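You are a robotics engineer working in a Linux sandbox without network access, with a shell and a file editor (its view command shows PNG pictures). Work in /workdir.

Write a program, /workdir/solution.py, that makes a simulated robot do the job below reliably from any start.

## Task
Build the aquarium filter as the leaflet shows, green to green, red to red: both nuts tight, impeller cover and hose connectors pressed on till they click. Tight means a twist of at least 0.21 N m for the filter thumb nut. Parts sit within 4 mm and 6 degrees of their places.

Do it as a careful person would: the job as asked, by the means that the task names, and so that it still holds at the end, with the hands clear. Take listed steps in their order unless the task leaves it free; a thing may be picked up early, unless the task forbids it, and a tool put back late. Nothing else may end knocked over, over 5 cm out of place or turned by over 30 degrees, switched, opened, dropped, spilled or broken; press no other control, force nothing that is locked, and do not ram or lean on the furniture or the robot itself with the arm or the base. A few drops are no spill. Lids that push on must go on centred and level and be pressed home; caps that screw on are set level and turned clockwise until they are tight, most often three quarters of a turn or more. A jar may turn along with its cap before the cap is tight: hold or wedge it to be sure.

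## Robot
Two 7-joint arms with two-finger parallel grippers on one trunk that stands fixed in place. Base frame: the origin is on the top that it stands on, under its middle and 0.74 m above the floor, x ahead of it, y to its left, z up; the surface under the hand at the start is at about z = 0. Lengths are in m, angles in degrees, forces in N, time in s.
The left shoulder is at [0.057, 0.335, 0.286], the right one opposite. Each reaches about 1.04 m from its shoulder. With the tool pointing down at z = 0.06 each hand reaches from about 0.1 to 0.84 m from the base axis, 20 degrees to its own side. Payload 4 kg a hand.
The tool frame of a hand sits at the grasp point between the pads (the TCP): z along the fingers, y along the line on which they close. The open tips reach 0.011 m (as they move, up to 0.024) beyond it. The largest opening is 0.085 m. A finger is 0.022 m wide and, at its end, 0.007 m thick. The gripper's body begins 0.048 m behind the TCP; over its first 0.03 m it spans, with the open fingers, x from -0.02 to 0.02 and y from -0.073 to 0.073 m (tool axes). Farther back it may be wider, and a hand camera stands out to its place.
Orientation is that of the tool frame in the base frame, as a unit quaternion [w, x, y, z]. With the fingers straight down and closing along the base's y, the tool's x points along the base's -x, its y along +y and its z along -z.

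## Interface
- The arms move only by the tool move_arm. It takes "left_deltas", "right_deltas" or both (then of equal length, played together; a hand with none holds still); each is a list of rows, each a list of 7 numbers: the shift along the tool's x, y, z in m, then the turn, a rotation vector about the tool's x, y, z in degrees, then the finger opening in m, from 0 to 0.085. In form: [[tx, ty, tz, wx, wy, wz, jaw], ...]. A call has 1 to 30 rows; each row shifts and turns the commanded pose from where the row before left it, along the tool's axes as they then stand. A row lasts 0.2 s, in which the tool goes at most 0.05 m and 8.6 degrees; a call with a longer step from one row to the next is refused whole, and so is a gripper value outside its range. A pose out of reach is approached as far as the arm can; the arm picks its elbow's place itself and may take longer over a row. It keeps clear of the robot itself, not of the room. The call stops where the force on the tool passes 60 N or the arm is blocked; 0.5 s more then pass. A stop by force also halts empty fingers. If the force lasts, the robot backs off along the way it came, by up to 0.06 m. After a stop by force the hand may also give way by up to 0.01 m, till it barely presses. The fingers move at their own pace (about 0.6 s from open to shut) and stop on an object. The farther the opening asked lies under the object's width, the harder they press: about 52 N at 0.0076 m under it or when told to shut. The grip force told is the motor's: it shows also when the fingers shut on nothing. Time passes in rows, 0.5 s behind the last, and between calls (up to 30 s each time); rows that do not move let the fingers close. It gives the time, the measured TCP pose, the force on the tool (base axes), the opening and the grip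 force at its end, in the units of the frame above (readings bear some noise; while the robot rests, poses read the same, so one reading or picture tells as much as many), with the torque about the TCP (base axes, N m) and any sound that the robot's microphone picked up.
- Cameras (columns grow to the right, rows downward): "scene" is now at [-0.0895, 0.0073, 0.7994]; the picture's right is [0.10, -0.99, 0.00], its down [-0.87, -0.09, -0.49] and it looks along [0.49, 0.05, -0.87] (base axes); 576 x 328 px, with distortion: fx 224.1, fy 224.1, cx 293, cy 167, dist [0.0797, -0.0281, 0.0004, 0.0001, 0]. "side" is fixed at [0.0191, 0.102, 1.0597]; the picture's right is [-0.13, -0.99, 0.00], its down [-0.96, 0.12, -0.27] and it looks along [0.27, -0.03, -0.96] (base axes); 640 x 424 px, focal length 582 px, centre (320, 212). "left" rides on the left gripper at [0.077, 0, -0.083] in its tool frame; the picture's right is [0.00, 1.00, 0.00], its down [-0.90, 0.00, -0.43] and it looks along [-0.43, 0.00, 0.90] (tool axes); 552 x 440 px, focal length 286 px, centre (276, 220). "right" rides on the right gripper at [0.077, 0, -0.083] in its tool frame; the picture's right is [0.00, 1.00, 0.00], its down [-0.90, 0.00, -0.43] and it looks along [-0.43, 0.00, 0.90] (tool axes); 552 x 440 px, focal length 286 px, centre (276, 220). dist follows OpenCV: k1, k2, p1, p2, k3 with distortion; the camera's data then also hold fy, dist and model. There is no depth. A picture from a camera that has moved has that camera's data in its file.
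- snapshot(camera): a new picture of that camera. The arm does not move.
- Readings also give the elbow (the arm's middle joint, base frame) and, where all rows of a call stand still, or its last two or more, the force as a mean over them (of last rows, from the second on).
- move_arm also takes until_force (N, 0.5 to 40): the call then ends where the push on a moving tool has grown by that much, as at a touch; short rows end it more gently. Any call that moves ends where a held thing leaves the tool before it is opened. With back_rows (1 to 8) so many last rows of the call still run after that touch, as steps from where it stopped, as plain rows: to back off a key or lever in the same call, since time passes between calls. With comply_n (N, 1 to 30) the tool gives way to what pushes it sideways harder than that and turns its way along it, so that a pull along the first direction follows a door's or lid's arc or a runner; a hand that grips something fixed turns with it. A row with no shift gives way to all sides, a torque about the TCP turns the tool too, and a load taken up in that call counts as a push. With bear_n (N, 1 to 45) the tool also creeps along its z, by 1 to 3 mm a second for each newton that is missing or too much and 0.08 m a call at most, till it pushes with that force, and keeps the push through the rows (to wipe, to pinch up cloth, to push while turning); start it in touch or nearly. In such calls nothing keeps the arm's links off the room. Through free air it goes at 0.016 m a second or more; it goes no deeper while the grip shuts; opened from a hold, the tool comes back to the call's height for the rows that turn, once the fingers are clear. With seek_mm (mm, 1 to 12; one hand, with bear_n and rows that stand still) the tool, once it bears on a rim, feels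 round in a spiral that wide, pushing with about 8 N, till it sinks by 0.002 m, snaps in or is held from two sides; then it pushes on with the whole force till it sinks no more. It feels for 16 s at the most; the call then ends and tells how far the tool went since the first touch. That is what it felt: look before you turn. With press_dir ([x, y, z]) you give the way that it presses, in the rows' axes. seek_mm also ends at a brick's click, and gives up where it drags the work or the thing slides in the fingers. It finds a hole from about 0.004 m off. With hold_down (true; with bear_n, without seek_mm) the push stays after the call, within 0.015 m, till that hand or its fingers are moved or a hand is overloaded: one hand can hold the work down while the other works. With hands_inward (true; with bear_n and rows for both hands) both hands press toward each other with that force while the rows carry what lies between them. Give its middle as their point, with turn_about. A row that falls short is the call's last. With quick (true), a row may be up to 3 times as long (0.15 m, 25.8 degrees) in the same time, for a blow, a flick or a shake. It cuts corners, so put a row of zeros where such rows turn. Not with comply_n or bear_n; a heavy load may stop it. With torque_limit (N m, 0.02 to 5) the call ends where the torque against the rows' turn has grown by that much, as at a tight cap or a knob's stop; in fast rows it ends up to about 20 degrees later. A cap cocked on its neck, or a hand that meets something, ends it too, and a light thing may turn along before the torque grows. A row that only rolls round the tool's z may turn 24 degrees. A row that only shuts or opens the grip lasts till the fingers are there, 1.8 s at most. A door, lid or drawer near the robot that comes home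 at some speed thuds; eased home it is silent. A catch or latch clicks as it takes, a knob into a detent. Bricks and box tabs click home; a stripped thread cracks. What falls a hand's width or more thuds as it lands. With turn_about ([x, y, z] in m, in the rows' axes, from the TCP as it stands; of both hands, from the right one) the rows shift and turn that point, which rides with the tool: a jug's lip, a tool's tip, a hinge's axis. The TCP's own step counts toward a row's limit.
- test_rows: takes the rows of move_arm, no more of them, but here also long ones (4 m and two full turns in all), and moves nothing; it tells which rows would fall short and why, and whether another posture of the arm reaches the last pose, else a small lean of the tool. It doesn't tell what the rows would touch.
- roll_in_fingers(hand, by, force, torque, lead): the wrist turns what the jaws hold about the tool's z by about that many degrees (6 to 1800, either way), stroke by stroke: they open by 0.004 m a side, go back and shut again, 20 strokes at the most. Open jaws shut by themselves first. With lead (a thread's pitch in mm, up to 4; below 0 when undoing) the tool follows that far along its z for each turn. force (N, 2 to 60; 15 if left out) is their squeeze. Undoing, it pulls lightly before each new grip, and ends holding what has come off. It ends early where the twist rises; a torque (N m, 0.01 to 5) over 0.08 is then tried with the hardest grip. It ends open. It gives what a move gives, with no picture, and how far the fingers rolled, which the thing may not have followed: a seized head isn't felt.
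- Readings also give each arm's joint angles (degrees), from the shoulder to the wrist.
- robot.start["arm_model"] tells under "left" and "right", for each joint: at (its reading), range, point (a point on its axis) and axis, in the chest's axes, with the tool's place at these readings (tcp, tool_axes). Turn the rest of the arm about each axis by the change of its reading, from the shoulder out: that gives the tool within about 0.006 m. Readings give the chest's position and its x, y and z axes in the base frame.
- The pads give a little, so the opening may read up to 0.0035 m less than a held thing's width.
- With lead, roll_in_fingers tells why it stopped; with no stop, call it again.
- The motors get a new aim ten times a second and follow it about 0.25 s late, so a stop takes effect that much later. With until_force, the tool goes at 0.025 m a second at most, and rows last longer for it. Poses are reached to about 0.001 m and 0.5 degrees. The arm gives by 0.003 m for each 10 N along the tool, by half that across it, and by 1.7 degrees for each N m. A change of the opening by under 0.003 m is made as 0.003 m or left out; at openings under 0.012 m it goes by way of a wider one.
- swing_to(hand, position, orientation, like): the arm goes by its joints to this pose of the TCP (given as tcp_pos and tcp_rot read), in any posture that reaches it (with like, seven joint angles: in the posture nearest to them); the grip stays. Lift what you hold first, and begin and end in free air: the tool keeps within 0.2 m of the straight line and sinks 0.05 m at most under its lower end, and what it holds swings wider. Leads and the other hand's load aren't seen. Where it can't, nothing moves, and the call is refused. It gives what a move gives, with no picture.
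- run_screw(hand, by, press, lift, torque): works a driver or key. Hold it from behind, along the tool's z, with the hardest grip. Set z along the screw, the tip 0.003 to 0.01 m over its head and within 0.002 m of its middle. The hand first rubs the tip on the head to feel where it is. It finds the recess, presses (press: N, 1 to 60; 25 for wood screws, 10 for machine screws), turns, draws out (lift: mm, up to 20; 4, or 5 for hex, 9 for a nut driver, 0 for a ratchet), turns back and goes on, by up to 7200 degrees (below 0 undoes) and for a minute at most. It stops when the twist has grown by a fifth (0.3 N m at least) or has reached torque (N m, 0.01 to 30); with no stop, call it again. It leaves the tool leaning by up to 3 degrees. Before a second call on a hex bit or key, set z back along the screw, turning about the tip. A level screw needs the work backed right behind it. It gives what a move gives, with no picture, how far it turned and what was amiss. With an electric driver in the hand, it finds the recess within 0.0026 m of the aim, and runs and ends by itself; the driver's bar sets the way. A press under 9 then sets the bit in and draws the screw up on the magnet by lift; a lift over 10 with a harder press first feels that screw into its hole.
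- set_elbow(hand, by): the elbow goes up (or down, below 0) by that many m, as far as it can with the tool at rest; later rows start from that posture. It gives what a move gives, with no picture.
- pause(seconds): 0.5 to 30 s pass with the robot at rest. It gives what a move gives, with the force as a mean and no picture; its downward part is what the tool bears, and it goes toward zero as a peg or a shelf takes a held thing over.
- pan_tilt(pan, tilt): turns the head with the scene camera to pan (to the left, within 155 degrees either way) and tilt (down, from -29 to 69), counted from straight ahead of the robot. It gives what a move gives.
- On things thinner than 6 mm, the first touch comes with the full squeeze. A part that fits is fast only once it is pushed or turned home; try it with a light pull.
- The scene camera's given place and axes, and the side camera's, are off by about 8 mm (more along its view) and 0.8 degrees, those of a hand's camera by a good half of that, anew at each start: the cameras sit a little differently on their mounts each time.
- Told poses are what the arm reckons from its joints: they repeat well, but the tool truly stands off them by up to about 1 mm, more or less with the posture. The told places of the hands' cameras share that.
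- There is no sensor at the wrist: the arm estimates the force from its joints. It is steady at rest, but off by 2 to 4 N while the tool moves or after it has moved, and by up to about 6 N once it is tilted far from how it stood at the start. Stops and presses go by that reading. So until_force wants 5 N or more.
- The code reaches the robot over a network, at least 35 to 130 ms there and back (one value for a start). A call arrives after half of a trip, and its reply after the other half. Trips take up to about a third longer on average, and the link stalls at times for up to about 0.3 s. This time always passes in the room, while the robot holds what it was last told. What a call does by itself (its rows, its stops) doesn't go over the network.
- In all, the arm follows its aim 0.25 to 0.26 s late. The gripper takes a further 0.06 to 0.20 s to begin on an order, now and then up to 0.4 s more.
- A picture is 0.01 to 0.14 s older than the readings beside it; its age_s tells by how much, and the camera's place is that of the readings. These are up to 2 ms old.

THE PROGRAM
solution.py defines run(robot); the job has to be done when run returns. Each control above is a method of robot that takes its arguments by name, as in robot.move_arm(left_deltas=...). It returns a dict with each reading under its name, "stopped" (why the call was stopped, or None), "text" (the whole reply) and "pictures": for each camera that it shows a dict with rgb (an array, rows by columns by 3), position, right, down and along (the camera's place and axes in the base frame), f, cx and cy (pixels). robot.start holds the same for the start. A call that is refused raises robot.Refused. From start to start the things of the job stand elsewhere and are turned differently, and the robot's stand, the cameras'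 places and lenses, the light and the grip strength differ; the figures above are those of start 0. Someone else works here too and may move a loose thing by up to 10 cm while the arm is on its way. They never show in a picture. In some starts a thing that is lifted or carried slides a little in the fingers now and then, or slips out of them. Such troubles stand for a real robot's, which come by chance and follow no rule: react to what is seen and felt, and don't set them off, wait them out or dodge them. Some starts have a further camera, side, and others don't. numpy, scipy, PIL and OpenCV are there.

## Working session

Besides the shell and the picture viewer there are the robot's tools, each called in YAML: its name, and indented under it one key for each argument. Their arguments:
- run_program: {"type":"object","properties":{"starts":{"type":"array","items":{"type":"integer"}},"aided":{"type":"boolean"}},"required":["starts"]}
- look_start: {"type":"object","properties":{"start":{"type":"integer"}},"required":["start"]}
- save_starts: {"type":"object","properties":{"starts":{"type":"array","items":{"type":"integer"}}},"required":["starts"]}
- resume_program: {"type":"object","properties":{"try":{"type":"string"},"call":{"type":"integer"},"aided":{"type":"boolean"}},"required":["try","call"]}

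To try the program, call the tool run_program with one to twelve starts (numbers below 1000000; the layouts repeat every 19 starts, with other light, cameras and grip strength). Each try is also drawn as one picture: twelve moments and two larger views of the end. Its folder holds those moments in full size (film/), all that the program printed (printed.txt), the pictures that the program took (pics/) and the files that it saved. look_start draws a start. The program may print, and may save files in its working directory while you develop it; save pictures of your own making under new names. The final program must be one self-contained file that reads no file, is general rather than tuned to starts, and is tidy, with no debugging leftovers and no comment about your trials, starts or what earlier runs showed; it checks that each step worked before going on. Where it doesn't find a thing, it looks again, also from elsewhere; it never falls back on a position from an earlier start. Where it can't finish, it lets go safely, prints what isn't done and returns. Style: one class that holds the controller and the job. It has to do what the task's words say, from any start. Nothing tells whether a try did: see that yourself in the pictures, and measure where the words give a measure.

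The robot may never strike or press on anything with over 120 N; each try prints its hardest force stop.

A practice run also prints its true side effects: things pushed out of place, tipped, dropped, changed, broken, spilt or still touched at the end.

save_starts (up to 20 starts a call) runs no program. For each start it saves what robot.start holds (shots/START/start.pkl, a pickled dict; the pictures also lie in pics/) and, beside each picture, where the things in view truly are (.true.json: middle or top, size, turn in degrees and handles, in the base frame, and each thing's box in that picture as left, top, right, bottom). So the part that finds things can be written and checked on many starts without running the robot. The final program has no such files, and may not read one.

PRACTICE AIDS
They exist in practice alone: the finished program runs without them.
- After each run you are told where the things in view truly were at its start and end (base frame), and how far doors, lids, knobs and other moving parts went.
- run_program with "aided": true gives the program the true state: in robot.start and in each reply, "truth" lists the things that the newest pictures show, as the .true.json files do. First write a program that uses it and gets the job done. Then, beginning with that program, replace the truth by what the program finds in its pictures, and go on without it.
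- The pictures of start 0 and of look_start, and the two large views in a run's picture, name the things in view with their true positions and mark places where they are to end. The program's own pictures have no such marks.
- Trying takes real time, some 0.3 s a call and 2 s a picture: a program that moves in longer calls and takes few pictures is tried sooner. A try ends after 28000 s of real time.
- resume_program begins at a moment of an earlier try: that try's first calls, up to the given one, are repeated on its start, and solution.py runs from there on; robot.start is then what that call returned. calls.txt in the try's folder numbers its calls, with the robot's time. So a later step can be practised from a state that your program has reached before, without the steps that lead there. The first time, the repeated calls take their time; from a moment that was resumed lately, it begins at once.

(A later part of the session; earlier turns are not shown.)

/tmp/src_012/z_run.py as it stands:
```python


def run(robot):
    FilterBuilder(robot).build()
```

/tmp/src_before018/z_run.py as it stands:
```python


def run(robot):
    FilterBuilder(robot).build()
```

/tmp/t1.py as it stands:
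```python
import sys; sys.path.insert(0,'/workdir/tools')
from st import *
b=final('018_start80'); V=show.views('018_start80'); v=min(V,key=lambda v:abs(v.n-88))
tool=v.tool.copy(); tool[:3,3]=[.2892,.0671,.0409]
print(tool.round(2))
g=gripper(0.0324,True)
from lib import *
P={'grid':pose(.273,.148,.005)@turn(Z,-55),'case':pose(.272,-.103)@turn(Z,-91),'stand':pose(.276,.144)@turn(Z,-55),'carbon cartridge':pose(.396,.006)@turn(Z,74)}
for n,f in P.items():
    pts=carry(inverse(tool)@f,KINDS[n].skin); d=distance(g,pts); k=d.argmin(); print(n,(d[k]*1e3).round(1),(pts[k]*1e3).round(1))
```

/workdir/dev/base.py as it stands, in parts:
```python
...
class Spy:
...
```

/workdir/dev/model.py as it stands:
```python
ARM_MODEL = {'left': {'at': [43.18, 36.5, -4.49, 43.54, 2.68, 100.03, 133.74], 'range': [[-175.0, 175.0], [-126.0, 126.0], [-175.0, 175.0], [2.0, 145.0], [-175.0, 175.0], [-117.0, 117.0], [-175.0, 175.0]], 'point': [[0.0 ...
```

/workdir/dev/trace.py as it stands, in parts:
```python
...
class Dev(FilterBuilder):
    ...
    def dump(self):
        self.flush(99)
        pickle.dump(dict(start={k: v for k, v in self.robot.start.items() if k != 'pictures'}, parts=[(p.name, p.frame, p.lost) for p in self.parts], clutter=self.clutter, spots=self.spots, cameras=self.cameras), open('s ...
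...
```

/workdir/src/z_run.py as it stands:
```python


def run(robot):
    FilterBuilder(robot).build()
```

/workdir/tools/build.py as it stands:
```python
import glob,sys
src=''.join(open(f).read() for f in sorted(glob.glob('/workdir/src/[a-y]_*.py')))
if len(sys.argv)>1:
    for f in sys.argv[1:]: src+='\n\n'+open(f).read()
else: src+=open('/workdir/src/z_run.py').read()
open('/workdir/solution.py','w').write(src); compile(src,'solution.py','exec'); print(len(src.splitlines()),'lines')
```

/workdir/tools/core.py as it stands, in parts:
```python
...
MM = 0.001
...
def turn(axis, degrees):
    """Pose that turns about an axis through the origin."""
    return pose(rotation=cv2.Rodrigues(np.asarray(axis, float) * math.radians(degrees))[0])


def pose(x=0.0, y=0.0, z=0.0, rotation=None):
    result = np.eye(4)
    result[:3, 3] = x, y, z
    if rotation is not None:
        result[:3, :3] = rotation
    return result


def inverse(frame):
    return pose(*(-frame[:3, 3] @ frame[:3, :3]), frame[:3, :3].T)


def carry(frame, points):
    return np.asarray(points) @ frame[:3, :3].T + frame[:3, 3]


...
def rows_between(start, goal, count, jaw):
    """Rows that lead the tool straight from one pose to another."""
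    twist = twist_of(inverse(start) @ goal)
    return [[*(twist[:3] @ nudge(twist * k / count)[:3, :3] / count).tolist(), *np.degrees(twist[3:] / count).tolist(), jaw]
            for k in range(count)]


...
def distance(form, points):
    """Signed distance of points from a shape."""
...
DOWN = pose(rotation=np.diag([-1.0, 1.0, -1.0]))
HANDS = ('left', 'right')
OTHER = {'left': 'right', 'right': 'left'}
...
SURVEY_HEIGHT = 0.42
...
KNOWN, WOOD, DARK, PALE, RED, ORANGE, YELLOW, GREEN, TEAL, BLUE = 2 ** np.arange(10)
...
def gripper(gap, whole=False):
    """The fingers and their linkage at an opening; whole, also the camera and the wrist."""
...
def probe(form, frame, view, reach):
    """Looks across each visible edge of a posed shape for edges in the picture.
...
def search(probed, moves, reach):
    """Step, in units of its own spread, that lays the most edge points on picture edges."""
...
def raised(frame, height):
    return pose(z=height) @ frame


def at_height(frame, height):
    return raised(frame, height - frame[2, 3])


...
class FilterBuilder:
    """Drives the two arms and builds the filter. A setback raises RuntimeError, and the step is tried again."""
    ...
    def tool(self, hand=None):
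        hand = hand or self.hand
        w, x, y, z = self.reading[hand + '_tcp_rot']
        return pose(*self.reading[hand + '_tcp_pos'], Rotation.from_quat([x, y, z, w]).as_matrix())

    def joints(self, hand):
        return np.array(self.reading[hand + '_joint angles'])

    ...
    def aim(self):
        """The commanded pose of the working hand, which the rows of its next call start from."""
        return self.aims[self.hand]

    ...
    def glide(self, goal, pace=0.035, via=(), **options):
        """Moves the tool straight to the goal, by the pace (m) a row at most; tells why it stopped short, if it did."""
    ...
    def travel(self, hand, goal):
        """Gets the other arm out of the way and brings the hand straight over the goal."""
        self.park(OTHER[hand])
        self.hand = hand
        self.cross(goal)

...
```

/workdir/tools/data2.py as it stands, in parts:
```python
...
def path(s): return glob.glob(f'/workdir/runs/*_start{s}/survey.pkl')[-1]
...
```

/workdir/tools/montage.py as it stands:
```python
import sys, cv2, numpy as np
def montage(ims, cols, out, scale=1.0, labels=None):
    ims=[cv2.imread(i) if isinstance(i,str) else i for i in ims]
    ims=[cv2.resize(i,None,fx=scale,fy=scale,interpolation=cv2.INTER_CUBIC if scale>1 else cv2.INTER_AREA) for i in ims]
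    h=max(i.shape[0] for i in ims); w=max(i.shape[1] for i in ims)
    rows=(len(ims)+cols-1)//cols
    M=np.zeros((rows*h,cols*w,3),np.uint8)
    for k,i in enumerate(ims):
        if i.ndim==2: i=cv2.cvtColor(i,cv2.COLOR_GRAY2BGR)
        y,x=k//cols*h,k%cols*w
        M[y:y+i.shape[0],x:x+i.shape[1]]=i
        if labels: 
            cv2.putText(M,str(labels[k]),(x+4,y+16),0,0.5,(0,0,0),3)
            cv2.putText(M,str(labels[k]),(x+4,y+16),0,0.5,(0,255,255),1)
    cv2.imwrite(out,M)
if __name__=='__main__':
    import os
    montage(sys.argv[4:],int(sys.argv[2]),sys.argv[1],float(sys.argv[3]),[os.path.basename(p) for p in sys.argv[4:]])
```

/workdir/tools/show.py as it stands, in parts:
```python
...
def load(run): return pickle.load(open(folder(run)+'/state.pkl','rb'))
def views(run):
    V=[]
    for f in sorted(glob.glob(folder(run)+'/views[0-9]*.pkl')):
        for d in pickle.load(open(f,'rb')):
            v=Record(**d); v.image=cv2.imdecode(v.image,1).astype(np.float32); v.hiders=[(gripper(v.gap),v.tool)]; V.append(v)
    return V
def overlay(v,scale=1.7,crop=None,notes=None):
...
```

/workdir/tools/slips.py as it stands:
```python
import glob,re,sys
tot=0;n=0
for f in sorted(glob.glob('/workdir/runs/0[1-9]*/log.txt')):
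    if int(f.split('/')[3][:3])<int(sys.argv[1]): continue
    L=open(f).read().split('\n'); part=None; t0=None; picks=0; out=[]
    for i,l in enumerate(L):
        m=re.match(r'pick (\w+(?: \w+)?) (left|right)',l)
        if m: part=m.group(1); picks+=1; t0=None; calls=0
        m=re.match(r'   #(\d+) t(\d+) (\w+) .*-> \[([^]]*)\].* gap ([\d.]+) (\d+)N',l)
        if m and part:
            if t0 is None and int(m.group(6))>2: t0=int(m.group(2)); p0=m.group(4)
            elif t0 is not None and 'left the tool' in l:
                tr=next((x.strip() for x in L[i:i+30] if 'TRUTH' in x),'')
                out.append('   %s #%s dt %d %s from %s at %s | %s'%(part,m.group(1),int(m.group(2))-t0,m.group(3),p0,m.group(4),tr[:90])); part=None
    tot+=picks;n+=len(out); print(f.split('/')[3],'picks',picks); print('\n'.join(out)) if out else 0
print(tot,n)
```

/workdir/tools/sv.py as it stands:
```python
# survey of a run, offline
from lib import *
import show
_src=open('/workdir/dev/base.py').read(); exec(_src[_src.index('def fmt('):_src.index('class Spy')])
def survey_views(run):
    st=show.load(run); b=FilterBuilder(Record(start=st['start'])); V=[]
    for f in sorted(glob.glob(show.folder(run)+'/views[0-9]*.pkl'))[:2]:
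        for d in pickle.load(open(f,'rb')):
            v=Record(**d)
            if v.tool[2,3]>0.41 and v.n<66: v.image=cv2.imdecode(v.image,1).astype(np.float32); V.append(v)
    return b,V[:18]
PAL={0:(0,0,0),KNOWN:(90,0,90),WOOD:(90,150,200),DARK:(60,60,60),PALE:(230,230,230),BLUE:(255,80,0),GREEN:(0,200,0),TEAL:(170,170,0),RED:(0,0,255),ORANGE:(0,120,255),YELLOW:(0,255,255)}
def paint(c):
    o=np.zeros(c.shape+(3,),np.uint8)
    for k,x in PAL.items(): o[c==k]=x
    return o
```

View /workdir/view/a.png

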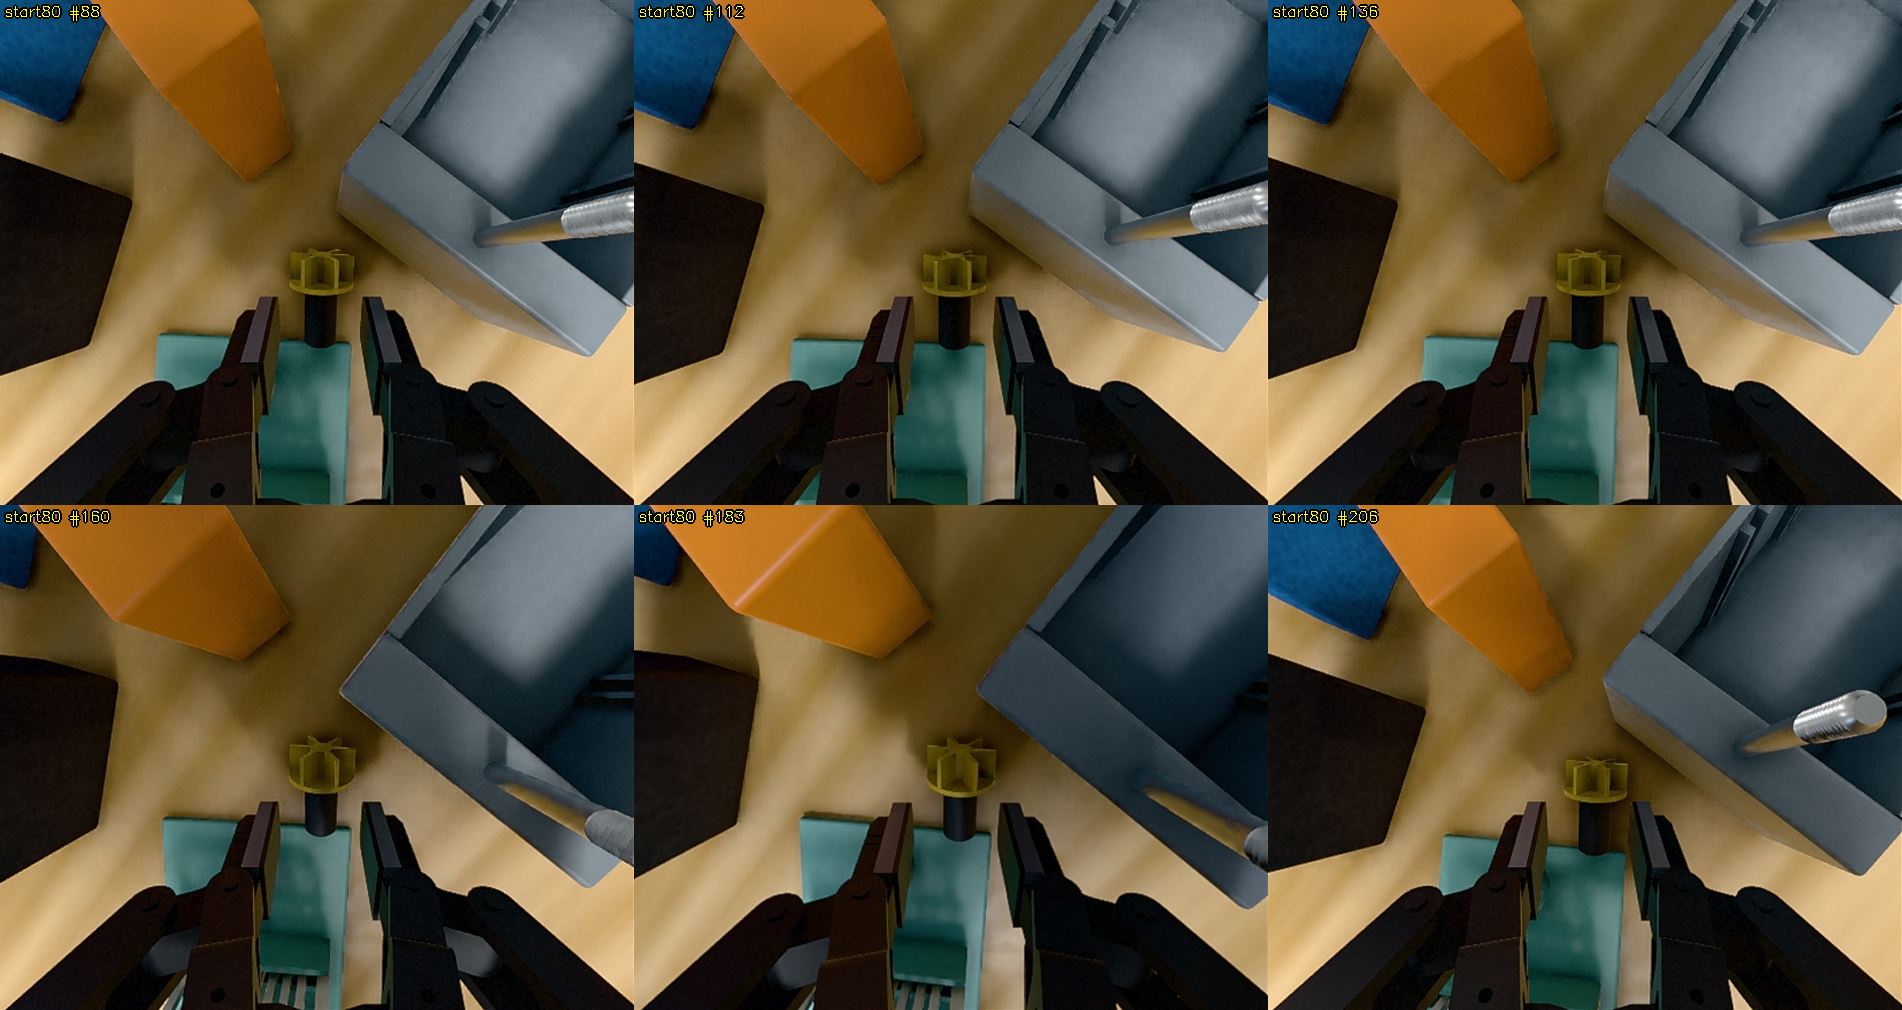

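```bash
cd /workdir/tools && export OMP_NUM_THREADS=1 && cat >> /tmp/t1.py <<'E'
for y in np.linspace(-.04,.04,5): print((carry(inverse(tool)@P['grid'],[[.002,y,.09]])*1e3).round(1))
E
python3 /tmp/t1.py | tail -5; grep -n "fingers met" -B1 ../runs/018_start80/log.txt | grep move_arm | cut -c1-200; cat > /tmp/t2.py <<'E'
import sys; sys.path.insert(0,'/workdir/tools')
from st import *
V=show.views('018_start76'); v=min(V,key=lambda v:abs(v.n-89))
im=show.overlay(v,3,(150,170,400,400),[]); 
V=show.views('018_start76'); v=min(V,key=lambda v:abs(v.n-66)); im2=show.overlay(v,3,(150,170,400,400),[])
cv2.imwrite('/workdir/view/a.png',np.hstack([im,im2]))
E
python3 /tmp/t2.py
```

```text
[[-39.7   3.1 -82.4]]
[[-39.4 -16.9 -81.7]]
[[-39.  -36.9 -81. ]]
[[-38.6 -56.9 -80.2]]
[[-38.2 -76.9 -79.5]]
105-   #90 t255 move_arm r {'until_force': 8, 'rows': 6, 'sum': [-10.7, 0.2, 19.2, 0.0, 0.0, 0.0], 'jaw': 32.0} -> [289.2, 67.1, 41.9] F [-0.7, 0.3, -0.7] M [-0.1, -0.21, 0.1] gap 32.4 0N STOP stopped
134-   #114 t319 move_arm r {'until_force': 8, 'rows': 6, 'sum': [-10.9, 0.4, 19.1, 0.0, 0.0, 0.0], 'jaw': 32.0} -> [288.5, 67.0, 42.2] F [-0.4, -0.1, -0.9] M [0.0, -0.25, 0.06] gap 31.6 0N STOP stopp
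163-   #138 t385 move_arm r {'until_force': 8, 'rows': 6, 'sum': [-10.8, 0.5, 19.2, 0.0, 0.0, 0.0], 'jaw': 32.0} -> [288.2, 67.3, 42.2] F [-0.5, 0.1, 0.3] M [0.11, -0.32, -0.02] gap 31.6 0N STOP stopp
248-   #208 t589 move_arm r {'until_force': 8, 'rows': 6, 'sum': [-10.8, 3.4, 18.9, 0.0, 0.0, 0.0], 'jaw': 32.0} -> [287.0, 65.5, 40.7] F [-0.4, -0.6, 0.9] M [0.26, -0.23, 0.01] gap 32.8 0N STOP stopp
277-   #232 t647 move_arm r {'until_force': 8, 'rows': 6, 'sum': [-9.4, 9.5, 17.5, 0.0, 0.0, 0.0], 'jaw': 22.0} -> [283.3, 61.8, 34.3] F [-1.4, 1.0, 3.0] M [0.05, -0.18, -0.12] gap 21.8 1N STOP stoppe
425-   #351 t960 move_arm r {'rows': 3, 'sum': [-27.1, 19.7, -72.6, 0.0, 0.0, 0.0], 'jaw': 85.0} -> [148.0, -55.8, 171.0] F [-0.9, 0.6, -0.1] M [-0.03, -0.22, 0.05] gap 84.6 0N   
```

View /workdir/view/a.png

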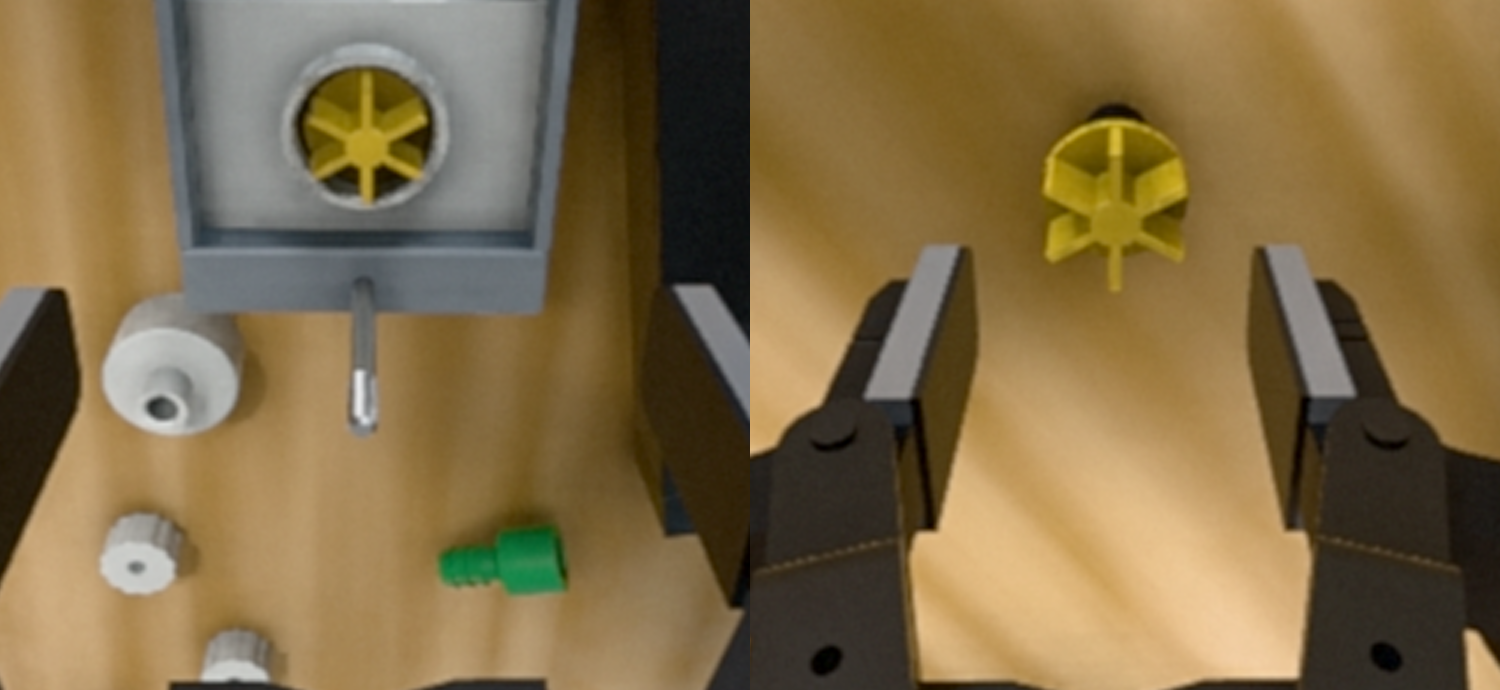

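```bash
cd /workdir
cp -r src /tmp/src_018; cd tools; python3 slips.py 11 | grep -v picks | cut -c1-210
```

```text
   blue foam #227 dt 1 move_arm from 358.5, 195.7, 86.0 at 358.8, 196.0, 112.1 | TRUTH #242 blue filter foam now [0.197, 0.073, 0.051] 154.0 0 was [0.358, 0.196, 0.045]
   grid #249 dt 7 swing_to from 179.2, 182.6, 89.0 at 231.0, 45.6, 253.4 | TRUTH #251 filter grid now [0.325, -0.031, 0.02] -15.0 66 was [0.165, 0.139, 0.05]
   nut #462 dt 4 move_arm from 226.5, -217.2, 138.0 at 227.2, -217.5, 205.5 | TRUTH #464 filter thumb nut now [0.222, -0.249, 0.115] 39.0 0 was [0.224, -0.218, 0.115]
   nut #390 dt 5 move_arm from 315.1, 59.5, 137.8 at 315.2, 59.2, 200.6 | TRUTH #392 filter thumb nut now [0.342, 0.07, 0.114] 107.0 0 was [0.315, 0.061, 0.114]
   black foam #313 dt 2 move_arm from 406.0, -4.9, 82.2 at 406.4, -5.6, 112.6 | TRUTH #329 black filter foam now [0.287, -0.171, 0.051] -91.0 0 was [0.406, -0.006, 0.045]
   lid #350 dt 5 move_arm from 429.0, -355.6, 61.0 at 429.1, -356.0, 91.0 | 
   nut #483 dt 6 swing_to from 281.6, -142.4, 136.9 at 284.7, -138.0, 206.5 | TRUTH #485 filter thumb nut now [0.272, -0.099, 0.119] 149.0 1 was [0.281, -0.14, 0.114]
   carbon cartridge #242 dt 2 move_arm from 396.8, 19.7, 82.0 at 397.2, 19.5, 112.7 | 
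   nut #401 dt 4 move_arm from 351.8, 45.0, 137.1 at 352.8, 45.4, 202.6 | TRUTH #403 filter thumb nut now [0.379, 0.041, 0.114] 92.0 0 was [0.352, 0.043, 0.114]
   nut #489 dt 6 swing_to from 295.5, -149.1, 137.5 at 296.3, -148.9, 204.4 | TRUTH #490 green hose connector now [0.611, -1.561, -0.716] -61.0 0 was [0.328, -1.153, -0
   impeller #70 dt 2 move_arm from 285.6, 233.7, 59.5 at 285.5, 233.3, 89.3 | 
   nut #365 dt 6 swing_to from 319.0, 9.5, 137.3 at 319.9, 8.5, 207.5 | TRUTH #367 filter thumb nut now [0.344, -0.007, 0.114] -16.0 0 was [0.319, 0.012, 0.114]
   nut #438 dt 4 move_arm from 153.6, 104.7, 138.7 at 153.1, 104.7, 203.0 | TRUTH #440 filter thumb nut now [0.121, 0.117, 0.114] 22.0 0 was [0.152, 0.102, 0.115]
   blue foam #277 dt 1 move_arm from 493.1, -123.1, 90.2 at 493.3, -122.5, 119.2 | TRUTH #279 blue filter foam now [0.509, -0.12, 0.045] 103.0 0 was [0.505, -0.119, 0.045]
   blue foam #351 dt 2 move_arm from 341.4, -261.2, 86.7 at 341.2, -261.9, 116.5 | 
   impeller #273 dt 138 swing_to from 105.4, 141.7, 30.1 at 234.1, 79.9, 423.6 | TRUTH #275 filter impeller now [-0.026, 0.282, 0.012] 70.0 76 was [0.099, 0.129, 0.012]
   impeller #313 dt 20 swing_to from -27.4, 264.7, 30.8 at 97.3, 189.1, 413.4 | TRUTH #315 filter impeller now [0.199, 0.089, 0.012] 1.0 76 was [-0.026, 0.282, 0.012]
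   black foam #273 dt 9 swing_to from 464.3, 391.8, 86.0 at 410.5, 174.0, 240.7 | TRUTH #275 black filter foam now [0.353, 0.211, 0.02] -72.0 90 was [0.464, 0.392, 0.045]
   red connector #485 dt 8 move_arm from 406.2, -289.3, 26.7 at 405.7, -289.1, 239.6 | TRUTH #487 red hose connector now [0.719, -1.095, -0.729] 42.0 101 was [0.405, -0.292, 0.0
   nut #377 dt 9 swing_to from 159.6, -200.3, 27.4 at 273.0, -129.8, 201.3 | TRUTH #379 filter thumb nut now [0.264, -0.135, 0.009] -134.0 0 was [0.159, -0.201, 0.009]
   red connector #485 dt 14 swing_to from 302.2, -199.0, 26.1 at 316.6, -178.5, 258.3 | TRUTH #487 red hose connector now [0.208, -0.112, 0.011] 141.0 101 was [0.304, -0.198, 0.0
   red connector #555 dt 14 swing_to from 218.5, -172.6, 27.5 at 218.1, -172.5, 319.5 | TRUTH #557 red hose connector now [0.253, -0.322, 0.011] 155.0 101 was [0.216, -0.171, 0.0
   lid #305 dt 3 move_arm from 440.3, -37.4, 60.0 at 440.7, -37.8, 193.0 | TRUTH #307 filter lid now [0.445, -0.035, 0.028] 103.0 0 was [0.44, -0.038, 0.028]
   lid #336 dt 5 move_arm from 444.5, -34.2, 60.8 at 444.8, -34.7, 91.4 | TRUTH #360 filter lid now [0.44, -0.033, 0.028] 101.0 0 was [0.445, -0.035, 0.028]
   nut #804 dt 7 swing_to from 220.6, -200.6, 26.1 at 321.1, -44.2, 211.3 | TRUTH #806 filter thumb nut now [0.255, -0.138, 0.009] 169.0 0 was [0.219, -0.2, 0.009]
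   impeller #86 dt 2 move_arm from 402.4, 121.4, 59.8 at 401.9, 121.0, 90.1 | 
   impeller #73 dt 4 move_arm from 453.8, 66.4, 59.8 at 451.8, 65.0, 140.0 | TRUTH #75 filter impeller now [0.463, 0.037, 0.012] -5.0 76 was [0.454, 0.067, 0.022]
   lid #341 dt 1 move_arm from 370.9, -140.2, 60.7 at 369.4, -140.8, 90.4 | 
   lid #347 dt 5 move_arm from 377.2, -266.4, 62.4 at 329.8, -229.1, 177.8 | TRUTH #349 filter lid now [0.364, -0.247, 0.028] -80.0 0 was [0.382, -0.266, 0.028]
   nut #464 dt 5 move_arm from 209.2, -328.8, 27.3 at 219.9, -242.6, 169.7 | TRUTH #466 filter thumb nut now [0.2, -0.297, 0.013] 126.0 90 was [0.177, -0.24, 0.114]
   green connector #464 dt 16 move_arm from 311.8, -348.9, 26.6 at 339.8, -335.7, 132.4 | TRUTH #466 green hose connector now [0.344, -0.436, 0.011] 18.0 101 was [0.313, -0.35, 0.0
458 31
```

```bash
cd /workdir && cat dev/model.py | head -20; cat dev/exp4.py | head -40; sed -n 275,282p runs/018_start98/calls.txt | cut -c1-200; grep -h -A1 "^load b.* foam" runs/01[2-8]*/log.txt | grep -c "track case"; for f in runs/01[5-8]*/log.txt; do awk -v f=$f '/^===== /{p=$2} (p=="blue"||p=="black"||p=="carbon")&&/seek_mm/{print f,p; p=""}' $f; done
```

```text
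ARM_MODEL = {'left': {'at': [43.18, 36.5, -4.49, 43.54, 2.68, 100.03, 133.74], 'range': [[-175.0, 175.0], [-126.0, 126.0], [-175.0, 175.0], [2.0, 145.0], [-175.0, 175.0], [-117.0, 117.0], [-175.0, 175.0]], 'point': [[0.06, 0.33, -0.1283], [0.0637, 0.3339, 0.0], [0.1593, 0.2529, 0.1691], [0.2459, 0.1629, 0.3386], [0.383, 0.0102, 0.3752], [0.4549, -0.0654, 0.3936], [0.4548, -0.0656, 0.2261]], 'axis': [[0.0, 0.0, -1.0], [0.6843, 0.7292, 0.0], [0.4338, -0.407, 0.8038], [0.7281, 0.6839, -0.0466], [0.6801, -0.7121, 0.1742], [0.7232, 0.6906, -0.0005], [-0.0003, -0.0003, -1.0]], 'slides': [False, False, False, False, False, False, False], 'tcp': [0.4547, -0.0656, 0.0841], 'tool_axes': [[-1.0, 0.0011, 0.0003], [0.0011, 1.0, -0.0003], [-0.0003, -0.0003, -1.0]]}, 'right': {'at': [-33.22, 22.7, 10.73, 85.13, -4.32, 72.55, -135.59], 'range': [[-175.0, 175.0], [-126.0, 126.0], [-175.0, 175.0], [2.0, 145.0], [-175.0, 175.0], [-117.0, 117.0], [-175.0, 175.0]], 'point': [[0.06, -0.33, -0.1283], [0.0571, -0.3345, 0.0], [0.1215, -0.3843, 0.1941], [0.1938, -0.4242, 0.3877], [0.3401, -0.5587, 0.3249], [0.4124, -0.6293, 0.2931], [0.4126, -0.6292, 0.1257]], 'axis': [[0.0, 0.0, 1.0], [0.5478, 0.8366, 0.0], [-0.3229, 0.2114, -0.9225], [0.6819, 0.7279, -0.0718], [-0.6814, 0.6679, 0.2994], [0.7, 0.7141, 0.0001], [-0.0004, 0.0002, 1.0]], 'slides': [False, False, False, False, False, False, False], 'tcp': [0.4127, -0.6293, -0.0164], 'tool_axes': [[-1.0, 0.0002, -0.0004], [0.0002, 1.0, -0.0002], [0.0004, -0.0002, -1.0]]}}
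def rows_to(start, goal, count, jaw):
    twist = twist_of(inverse(start) @ goal)
    return [[*(twist[:3] @ nudge(twist * k / count)[:3, :3] / count), *np.degrees(twist[3:] / count), jaw] for k in range(count)]
def run(robot):
    d = FilterBuilder(robot); first = [2]
    def test(hand, a, b, jaw=0.045):
        rows = rows_to(d.aims[hand], a, 1, jaw) + rows_to(a, b, 28, jaw); t = time.time()
        o = robot.test_rows(**{hand + '_deltas': np.array(rows).tolist()})
        if first[0]: first[0] -= 1; print({k: v for k, v in o.items()})
        whole = gripper(jaw, True); tw = twist_of(inverse(a) @ b)
        log(hand, fmt(a), fmt(b), '%.1fs' % (time.time() - t), o['text'][:500])
        log('    model', [round(float(c) / MM) for c in clearance(whole, [a @ nudge(tw * k / 28) for k in range(29)], d.frame_balls())])
    for d.hand in HANDS: d.glide(at_height(d.aim, SURVEY_HEIGHT))
    for hand, side in (('right', -1), ('left', 1)):
        d.travel(hand, pose(0.3, 0, 0.25) @ turn(Z, 180) @ DOWN)
        for pan in (0, 80 * -side):
            d.call('pan_tilt', pan=pan, tilt=60); log('pan', d.reading['head pan, tilt'])
            test(hand, pose(0.18, 0, 0.06) @ turn(Z, 180) @ DOWN, pose(0.04, 0, 0.06) @ turn(Z, 180) @ DOWN)
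            test(hand, pose(0.18, 0, 0.03) @ turn(Z, 180) @ turn(Y, -40) @ DOWN, pose(0.04, 0, 0.03) @ turn(Z, 180) @ turn(Y, -40) @ DOWN)
        test(hand, pose(0.24, -0.33, 0.03) @ turn(Z, 180) @ DOWN, pose(0.10, -0.33, 0.03) @ turn(Z, 180) @ DOWN)
        test(hand, pose(0.24, -0.33, 0.03) @ turn(Z, 180) @ turn(Y, -40) @ DOWN, pose(0.10, -0.33, 0.03) @ turn(Z, 180) @ turn(Y, -40) @ DOWN)
        test(hand, pose(0.24, -0.16, 0.03) @ turn(Z, 180) @ DOWN, pose(-0.04, -0.16, 0.03) @ turn(Z, 180) @ DOWN)
        test(hand, pose(0.3, 0, 0.25) @ turn(Z, 90) @ DOWN, pose(0.3, 0, 0.25) @ turn(Z, -80) @ DOWN)
        test(hand, pose(0.3, 0, 0.25) @ turn(Z, 270) @ DOWN, pose(0.3, 0, 0.25) @ turn(Z, 440) @ DOWN)
        d.call('pan_tilt', pan=0, tilt=60)
275 501.2 s pause
276 501.3 s snapshot
277 502.8 s move_arm
278 505.9 s move_arm
279 508.4 s move_arm
280 514.6 s move_arm
281 516.1 s move_arm
282 520.6 s move_arm
95
runs/018_start98/log.txt black
```

```bash
cd /workdir && cat > dev/exp5.py <<'E'
def run(robot):
    robot.start['arm_model'] = ARM_MODEL
    d = FilterBuilder(Spy(robot)); d.hand = 'right'; d.jaw['right'] = 0.0587
    top = d.aim.copy(); u = turn(Z, -26.5)
    for du, dv in ((4.5, 0), (5.5, 0), (3, 5), (3, -7), (1.0, 0), (6.5, 0), (0, 0)):
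        start = pose(*carry(u, [du * MM, dv * MM, 0])) @ top
        d.glide(start); d.glide(start)
        met = d.glide(raised(start, -0.045), 0.002, until_force=5)
        print(du, dv, 'met' if met else 'free', (carry(inverse(u), d.tool()[:3, 3] - top[:3, 3]) / MM).round(1))
        d.glide(start, 0.005)
E
python3 tools/build.py dev/model.py dev/base.py dev/exp5.py
```

```text
1842 lines
```

resume_program:
  try: "018_start98"
  call: 277
  aided: true

```text
start 98: the program ran to its end; ended at 567 s after 28 calls; force stops 0; side effects: af coarse is still touched; picture: runs/019_start98/film.png
truly, at the start (base frame, m): filter case middle [0.221, 0.061, 0.06], turned -26.0 degrees; filter impeller middle [0.485, 0.313, 0.022], turned 89.0 degrees; filter grid middle [0.221, 0.334, 0.05], turned -84.0 degrees; filter grid middle [0.226, 0.289, 0.05], turned -84.0 degrees; black filter foam middle [0.38, 0.303, 0.045], turned -95.0 degrees; blue filter foam middle [0.358, 0.196, 0.045], turned -100.0 degrees; carbon cartridge middle [0.477, 0.144, 0.045], turned 28.0 degrees; filter lid middle [0.453, -0.074, 0.028], turned -84.0 degrees; impeller cover middle [0.19, -0.099, 0.017], turned 43.0 degrees; filter thumb nut middle [0.267, -0.111, 0.009], turned 93.0 degrees; filter thumb nut middle [0.318, -0.092, 0.009], turned -2.0 degrees; green hose connector middle [0.157, -0.223, 0.011], turned 59.0 degrees; red hose connector middle [0.355, -0.318, 0.011], turned -43.0 degrees; aquarium filter leaflet middle [0.641, 0.057, 0.133], turned -91.0 degrees; drip stand middle [0.227, 0.285, 0.013], turned -84.0 degrees; fountain crown middle [0.385, 0.468, 0.01], turned -90.0 degrees
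truly, at the end (base frame, m): filter case middle [0.221, 0.061, 0.06], turned -26.0 degrees; filter impeller middle [0.284, 0.03, 0.054], turned 34.0 degrees; filter grid middle [0.175, 0.085, 0.051], turned -26.0 degrees; filter grid middle [0.221, 0.06, 0.051], turned -27.0 degrees; black filter foam middle [0.15, 0.099, 0.145], turned -27.0 degrees; blue filter foam middle [0.197, 0.074, 0.051], turned -27.0 degrees; carbon cartridge middle [0.242, 0.051, 0.051], turned 154.0 degrees; filter lid middle [0.453, -0.074, 0.028], turned -84.0 degrees; impeller cover middle [0.284, 0.03, 0.077], turned 50.0 degrees; filter thumb nut middle [0.267, -0.111, 0.009], turned 93.0 degrees; filter thumb nut middle [0.318, -0.092, 0.009], turned -2.0 degrees; green hose connector middle [0.157, -0.223, 0.011], turned 59.0 degrees; red hose connector middle [0.355, -0.318, 0.011], turned -43.0 degrees; drip stand middle [0.227, 0.284, 0.013], turned -84.0 degrees; fountain motor base middle [0.32, 0.82, 0.051], turned -90.0 degrees; large fountain tier middle [0.29, 0.65, 0.017], turned -90.0 degrees
4.5 0 free [  4.3  -0.4 -45. ]
5.5 0 free [  6.7  -0.  -45.9]
3 5 met [  4.2   5.2 -34.3]
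3 -7 free [  4.6  -6.9 -45.2]
1.0 0 free [  3.   -0.2 -45.6]
6.5 0 free [  6.1  -0.4 -46.6]
0 0 free [  0.6  -0.1 -46.6]
```

```bash
cd /workdir
cat > dev/exp6.py <<'E'
import re
def run(robot):
    d = FilterBuilder(robot); rng = np.random.default_rng(1); out = []
    for d.hand in HANDS: d.glide(at_height(d.aim, SURVEY_HEIGHT))
    for hand, side in (('left', -1), ('right', 1)):
        for yaw0 in (0, 90, 180, 270):
            d.travel(hand, pose(0.35, 0, 0.25) @ turn(Z, yaw0) @ DOWN)
            for k in range(45):
                target = rng.choice(['arm', 'arm', 'mast'])
                c = np.array([0.06, side * 0.33]) if target == 'arm' else np.zeros(2)
                phi = rng.uniform(-10, 100) * -side if target == 'arm' else rng.uniform(-90, 90)
                way = turn(Z, phi)[:2, 0]; z = rng.choice([0.03, 0.03, 0.08, 0.14, 0.2, 0.28])
                R = turn(Z, yaw0 + rng.uniform(-45, 45)) @ turn(Y, rng.choice([0, 0, 20, -20, 40, -40])) @ DOWN
                if target == 'arm' and phi * -side > 60: r0 = 0.2
                else: r0 = 0.28
                a, b = pose(*c + r0 * way, z) @ R, pose(*c + (r0 - 0.27) * way, z) @ R
                mid = pose(0.33, a[1, 3] * 0.7, 0.25) @ R
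                rows = rows_between(d.aim, mid, 1, 0.045) + rows_between(mid, a, 1, 0.045) + rows_between(a, b, 27, 0.045)
                t = robot.test_rows(**{hand + '_deltas': rows})['text']
                out.append((hand, target, a, b, t))
        out.append((hand, 'joints', d.joints(OTHER[hand]), d.reading['head pan, tilt'], ''))
    pickle.dump((out, {k: v for k, v in robot.start.items() if k != 'pictures'}), open('probe.pkl', 'wb'))
E
python3 tools/build.py dev/base.py dev/exp6.py
```

```text
1851 lines
```

run_program:
  starts: [89]
  aided: true

```text
start 89: the program ran to its end; ended at 113 s after 372 calls; force stops 0; side effects: none; picture: runs/020_start89/film.png
truly, at the start (base frame, m): filter case middle [0.285, -0.25, 0.06], turned -90.0 degrees; filter impeller middle [0.467, -0.103, 0.022], turned -131.0 degrees; filter grid middle [0.287, 0.025, 0.05], turned -95.0 degrees; filter grid middle [0.283, -0.02, 0.05], turned -95.0 degrees; black filter foam middle [0.406, -0.006, 0.045], turned -121.0 degrees; blue filter foam middle [0.139, 0.068, 0.045], turned 48.0 degrees; carbon cartridge middle [0.383, -0.13, 0.045], turned -154.0 degrees; filter lid middle [0.429, -0.356, 0.028], turned -81.0 degrees; impeller cover middle [0.16, -0.414, 0.017], turned -103.0 degrees; filter thumb nut middle [0.16, -0.577, 0.009], turned 98.0 degrees; filter thumb nut middle [0.345, -0.661, 0.009], turned 82.0 degrees; green hose connector middle [0.177, -0.321, 0.011], turned -31.0 degrees; red hose connector middle [0.15, -0.252, 0.011], turned 120.0 degrees; aquarium filter leaflet middle [0.625, -0.241, 0.133], turned -95.0 degrees; drip stand middle [0.282, -0.024, 0.013], turned -95.0 degrees; fountain crown middle [0.385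, 0.168, 0.01], turned -90.0 degrees
truly, at the end (base frame, m): filter case middle [0.285, -0.25, 0.06], turned -90.0 degrees; filter impeller middle [0.467, -0.103, 0.022], turned -131.0 degrees; filter grid middle [0.287, 0.025, 0.05], turned -95.0 degrees; filter grid middle [0.283, -0.02, 0.05], turned -95.0 degrees; black filter foam middle [0.406, -0.006, 0.045], turned -121.0 degrees; blue filter foam middle [0.139, 0.068, 0.045], turned 48.0 degrees; carbon cartridge middle [0.383, -0.13, 0.045], turned -154.0 degrees; filter lid middle [0.429, -0.356, 0.028], turned -81.0 degrees; impeller cover middle [0.16, -0.414, 0.017], turned -103.0 degrees; filter thumb nut middle [0.16, -0.577, 0.009], turned 98.0 degrees; filter thumb nut middle [0.345, -0.661, 0.009], turned 82.0 degrees; green hose connector middle [0.177, -0.321, 0.011], turned -31.0 degrees; red hose connector middle [0.15, -0.252, 0.011], turned 120.0 degrees; drip stand middle [0.282, -0.024, 0.013], turned -95.0 degrees; fountain crown middle [0.385, 0.168, 0.01], turned -90.0 degrees; medium fountain tier middle [0.28, 0.205, 0.017], turned -90.0 degrees
```

```bash
cd /workdir/tools && export OMP_NUM_THREADS=1 && cat > probe1.py <<'E'
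from lib import *
import re, collections
out,start=pickle.load(open('/workdir/runs/020_start89/probe.pkl','rb')); b=FilterBuilder(Record(start=start))
R=[]; C=collections.Counter()
for hand,target,a,e,t in out:
    if target=='joints': print(hand,a,e); continue
    m=re.search(r'\(row (\d+): ([^;]*);',t)
    if not m: C['none']+=1; continue
    row=int(m.group(1)); why=m.group(2); C[(target,why[:30],row>3)]+=1
    if row>3 and 'meet' in why:
        T=a.copy(); T[:3,3]+=(e-a)[:3,3]*(row-2.5)/27; R.append((hand,target,why,T))
if __name__=='__main__':
  for k,v in sorted(C.items(),key=str): print(k,v)
  g=gripper(0.045,True)
  for hand,target,why,T in sorted(R,key=lambda r:(r[1],r[2],r[3][2,3])):
    B=b.bodies[hand]; d=distance(g,carry(inverse(T),B[:,:3]))-B[:,3]; k=d.argmin()
    print(hand[0],target,why[-9:],'z%3.0f'%(T[2,3]*1e3),'d%4.0f'%(d[k]*1e3),'ball',(B[k]*1e3).round().astype(int),'tool',(carry(inverse(T),B[k,:3])*1e3).round().astype(int))
E
python3 probe1.py | awk 'NR<22 || NR%2==0' | head -120
```

```text
left [-76.2  12.1   1.3  72.   -0.3  96.1   2.1] [-33.8, 64.3]
right [-75.7  12.    2.2  72.1  -0.6  95.9   2.7] [-33.8, 64.3]
none 6
(np.str_('arm'), "the arm would meet the robot's", False) 9
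(np.str_('arm'), "the arm would meet the robot's", True) 83
(np.str_('arm'), 'joint 4 at its end (1 is at th', False) 11
(np.str_('arm'), 'joint 4, 7 at its end (1 is at', False) 1
(np.str_('arm'), 'joint 6 at its end (1 is at th', False) 29
(np.str_('arm'), 'joint 6 at its end (1 is at th', True) 1
(np.str_('arm'), 'joint 6, 7 at its end (1 is at', True) 1
(np.str_('arm'), 'joint 7 at its end (1 is at th', False) 1
(np.str_('arm'), 'the arm would meet the other a', False) 9
(np.str_('arm'), 'the arm would meet the other a', True) 96
(np.str_('mast'), "the arm would meet the robot's", False) 13
(np.str_('mast'), "the arm would meet the robot's", True) 57
(np.str_('mast'), 'joint 4 at its end (1 is at th', False) 16
(np.str_('mast'), 'joint 4 at its end (1 is at th', True) 2
(np.str_('mast'), 'joint 4, 7 at its end (1 is at', False) 1
(np.str_('mast'), 'joint 6 at its end (1 is at th', False) 6
(np.str_('mast'), 'joint 6, 7 at its end (1 is at', False) 1
(np.str_('mast'), 'the arm would meet the other a', False) 17
l arm other arm z 30 d  -1 ball [  65 -331  286   52] tool [ -97   26 -256]
l arm other arm z 30 d  -2 ball [  65 -331  286   52] tool [  14   98 -322]
l arm other arm z 30 d  13 ball [  65 -331  286   52] tool [ -52  102 -291]
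l arm other arm z 30 d   2 ball [  60 -332   95   52] tool [-66 -94 -65]
r arm other arm z 30 d -11 ball [ 64 344 342  52] tool [ -70  -57 -357]
r arm other arm z 30 d   2 ball [ 65 331 286  52] tool [ -82  -62 -256]
l arm other arm z 80 d   5 ball [  65 -331  286   52] tool [   0  106 -269]
l arm other arm z 80 d -20 ball [  65 -340  323   52] tool [ -44   68 -354]
l arm other arm z 80 d  -1 ball [  65 -331  286   52] tool [ -81  -59 -206]
l arm other arm z 80 d -10 ball [  63 -352  379   52] tool [ -75  -50 -346]
l arm other arm z 80 d   0 ball [  65 -331  286   52] tool [ -33   96 -231]
r arm other arm z 80 d  -1 ball [ 65 331 286  52] tool [ -72  -69 -206]
r arm other arm z 80 d   5 ball [ 64 344 342  52] tool [ -11 -106 -333]
l arm other arm z140 d -18 ball [  61 -368  454   52] tool [  80    5 -363]
l arm other arm z140 d  -4 ball [  60 -334  229   52] tool [137  36 -45]
l arm other arm z140 d -11 ball [  65 -331  286   52] tool [ 124   55 -146]
l arm other arm z140 d  12 ball [  65 -331  286   52] tool [-105   41 -146]
l arm other arm z140 d  11 ball [  65 -331  286   52] tool [-107  -32 -146]
r arm other arm z140 d  10 ball [ 60 332 114  52] tool [-66 -34  51]
r arm other arm z140 d  -5 ball [ 60 335 248  52] tool [130   2 -32]
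l arm other arm z200 d   3 ball [  65 -331  286   52] tool [  33 -102 -140]
l arm other arm z200 d   1 ball [  65 -331  286   52] tool [146 -40 -86]
l arm other arm z200 d   6 ball [  65 -331  286   52] tool [ 15 125 -86]
l arm other arm z200 d  13 ball [  65 -331  286   52] tool [ 53 123 -72]
r arm other arm z200 d -11 ball [ 65 335 304  52] tool [116  43 -39]
r arm other arm z200 d   1 ball [ 65 331 286  52] tool [ 20 120 -98]
r arm other arm z200 d  20 ball [ 60 334 191  52] tool [-78  -1  38]
r arm other arm z200 d   8 ball [ 65 331 286  52] tool [ -29 -127  -81]
r arm other arm z200 d -15 ball [ 63 352 379  52] tool [ -32  -80 -261]
r arm other arm z200 d  -6 ball [ 65 340 323  52] tool [  67  -93 -123]
r arm other arm z200 d   2 ball [ 65 331 286  52] tool [  25 -121 -100]
r arm other arm z200 d  -2 ball [ 65 331 286  52] tool [ 62 -95 -86]
l arm other arm z280 d   3 ball [  65 -335  304   52] tool [ 65 -89 -24]
l arm other arm z280 d   5 ball [  65 -331  286   52] tool [ 63 -32  45]
l arm other arm z280 d   0 ball [  63 -356  398   52] tool [  85  -99 -118]
l arm other arm z280 d  19 ball [  65 -340  323   52] tool [  23 -135  -37]
l arm other arm z280 d  -4 ball [  64 -344  342   52] tool [-79  49 -62]
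l arm other arm z280 d -19 ball [  63 -356  398   52] tool [ -80   16 -118]
l arm other arm z280 d  -5 ball [  64 -348  361   52] tool [-63  87 -81]
l arm other arm z280 d  16 ball [  64 -344  342   52] tool [  -3 -135  -62]
r arm other arm z280 d  13 ball [ 65 340 323  52] tool [-35 128 -43]
r arm other arm z280 d  13 ball [ 65 335 304  52] tool [-45 103   6]
r arm other arm z280 d   3 ball [ 65 331 286  52] tool [-66 -32  18]
r arm other arm z280 d  18 ball [ 65 340 323  52] tool [-46 130 -43]
r arm other arm z280 d -12 ball [ 63 352 379  52] tool [ -59  -71 -127]
r arm other arm z280 d -14 ball [ 63 356 398  52] tool [  87   84 -118]
r arm other arm z280 d -12 ball [ 63 356 398  52] tool [ 123  -47 -170]
r arm other arm z280 d -40 ball [ 64 344 342  52] tool [101  28 -62]
l arm ot's body z 30 d  14 ball [  60 -332   95   52] tool [  56 -121  -49]
l arm ot's body z 30 d  -9 ball [  60 -332  114   52] tool [  35 -107 -103]
l arm ot's body z 30 d -12 ball [  60 -333  152   52] tool [ 114  -74 -122]
l arm ot's body z 30 d  13 ball [  60 -331   76   52] tool [ 64 -96  -6]
l arm ot's body z 30 d  -1 ball [  60 -333  171   52] tool [  94   96 -116]
l arm ot's body z 30 d   6 ball [  60 -332   95   52] tool [ 59 108 -48]
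l arm ot's body z 30 d   5 ball [  60 -331   76   52] tool [-74  73 -22]
l arm ot's body z 30 d   6 ball [  60 -332   95   52] tool [   6 -125  -65]
l arm ot's body z 30 d   4 ball [  60 -332   95   52] tool [ -34 -121  -65]
r arm ot's body z 30 d   7 ball [ 60 332  95  52] tool [ 16 126 -98]
r arm ot's body z 30 d  -7 ball [ 60 333 133  52] tool [121  56 -66]
r arm ot's body z 30 d  -6 ball [ 60 332  95  52] tool [-70 -67 -65]
r arm ot's body z 30 d  15 ball [ 60 332 114  52] tool [-11 134 -84]
r arm ot's body z 30 d  16 ball [ 60 332  95  52] tool [ -7 135 -67]
r arm ot's body z 30 d   6 ball [ 60 330  19  52] tool [-66  10  36]
r arm ot's body z 30 d   6 ball [ 60 332  95  52] tool [ -54 -113  -65]
r arm ot's body z 30 d   7 ball [ 60 332  95  52] tool [ -59 -110  -48]
r arm ot's body z 30 d -12 ball [ 60 330  19  52] tool [-41 -18  49]
r arm ot's body z 30 d  -6 ball [ 60 330  19  52] tool [-53 -45  31]
r arm ot's body z 30 d  -3 ball [ 60 332  95  52] tool [  52 -104  -65]
r arm ot's body z 30 d   5 ball [ 60 332 114  52] tool [  25 -124  -99]
r arm ot's body z 30 d   1 ball [ 60 333 152  52] tool [ 136  -57 -122]
l arm ot's body z 80 d   7 ball [  60 -331   76   52] tool [ 46 -73  43]
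l arm ot's body z 80 d -11 ball [  60 -334  191   52] tool [125 -34 -40]
l arm ot's body z 80 d  -3 ball [  60 -333  152   52] tool [145  29 -72]
l arm ot's body z 80 d   7 ball [  60 -331   76   52] tool [49 68 46]
l arm ot's body z 80 d   7 ball [  60 -333  152   52] tool [ 16 126 -72]
l arm ot's body z 80 d  -5 ball [  60 -331   76   52] tool [-51  30  48]
l arm ot's body z 80 d   2 ball [  60 -333  133   52] tool [ 38 116 -43]
r arm ot's body z 80 d   6 ball [ 60 333 171  52] tool [155   9 -91]
r arm ot's body z 80 d   0 ball [ 60 333 171  52] tool [  50  107 -116]
r arm ot's body z 80 d   0 ball [ 60 331  76  52] tool [-52  48  49]
r arm ot's body z 80 d   8 ball [ 60 331  57  52] tool [-63  -5  47]
r arm ot's body z 80 d   6 ball [ 60 333 133  52] tool [   6 -125  -59]
r arm ot's body z 80 d   4 ball [ 60 333 152  52] tool [  51 -115  -72]
l arm ot's body z140 d   8 ball [  60 -334  210   52] tool [  0 127 -70]
l arm ot's body z140 d   5 ball [  60 -334  210   52] tool [ -12  124 -101]
l arm ot's body z140 d  15 ball [  60 -334  210   52] tool [ -16 -134  -70]
r arm ot's body z140 d   0 ball [ 60 334 210  52] tool [-55 105 -70]
r arm ot's body z140 d   7 ball [ 60 333 171  52] tool [ -22 -126  -60]
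l arm ot's body z200 d -44 ball [-47  32 431  25] tool [  29   -9 -325]
r arm ot's body z280 d  57 ball [ 65 331 286  52] tool [ 36 173 -38]
l mast ot's body z 30 d -26 ball [ 46 -31 100  28] tool [ 31 -44 -86]
l mast ot's body z 30 d  -5 ball [ 0  0 15 49] tool [ 40 -37  53]
l mast ot's body z 30 d  -2 ball [ 30 -20 100  28] tool [ 44  76 -91]
l mast ot's body z 30 d -39 ball [ 46 -31 100  28] tool [ -9 -50 -70]
l mast ot's body z 30 d -34 ball [ 46 -31 100  28] tool [-20  29 -70]
l mast ot's body z 30 d -36 ball [ 46 -31 100  28] tool [-12  42 -70]
r mast ot's body z 30 d -27 ball [ 15 -10 100  28] tool [ 85 -19 -70]
r mast ot's body z 30 d -39 ball [ 46 -31 100  28] tool [  9 -50 -78]
l mast ot's body z 80 d -13 ball [ 46 -31 100  28] tool [ 19  78 -42]
```

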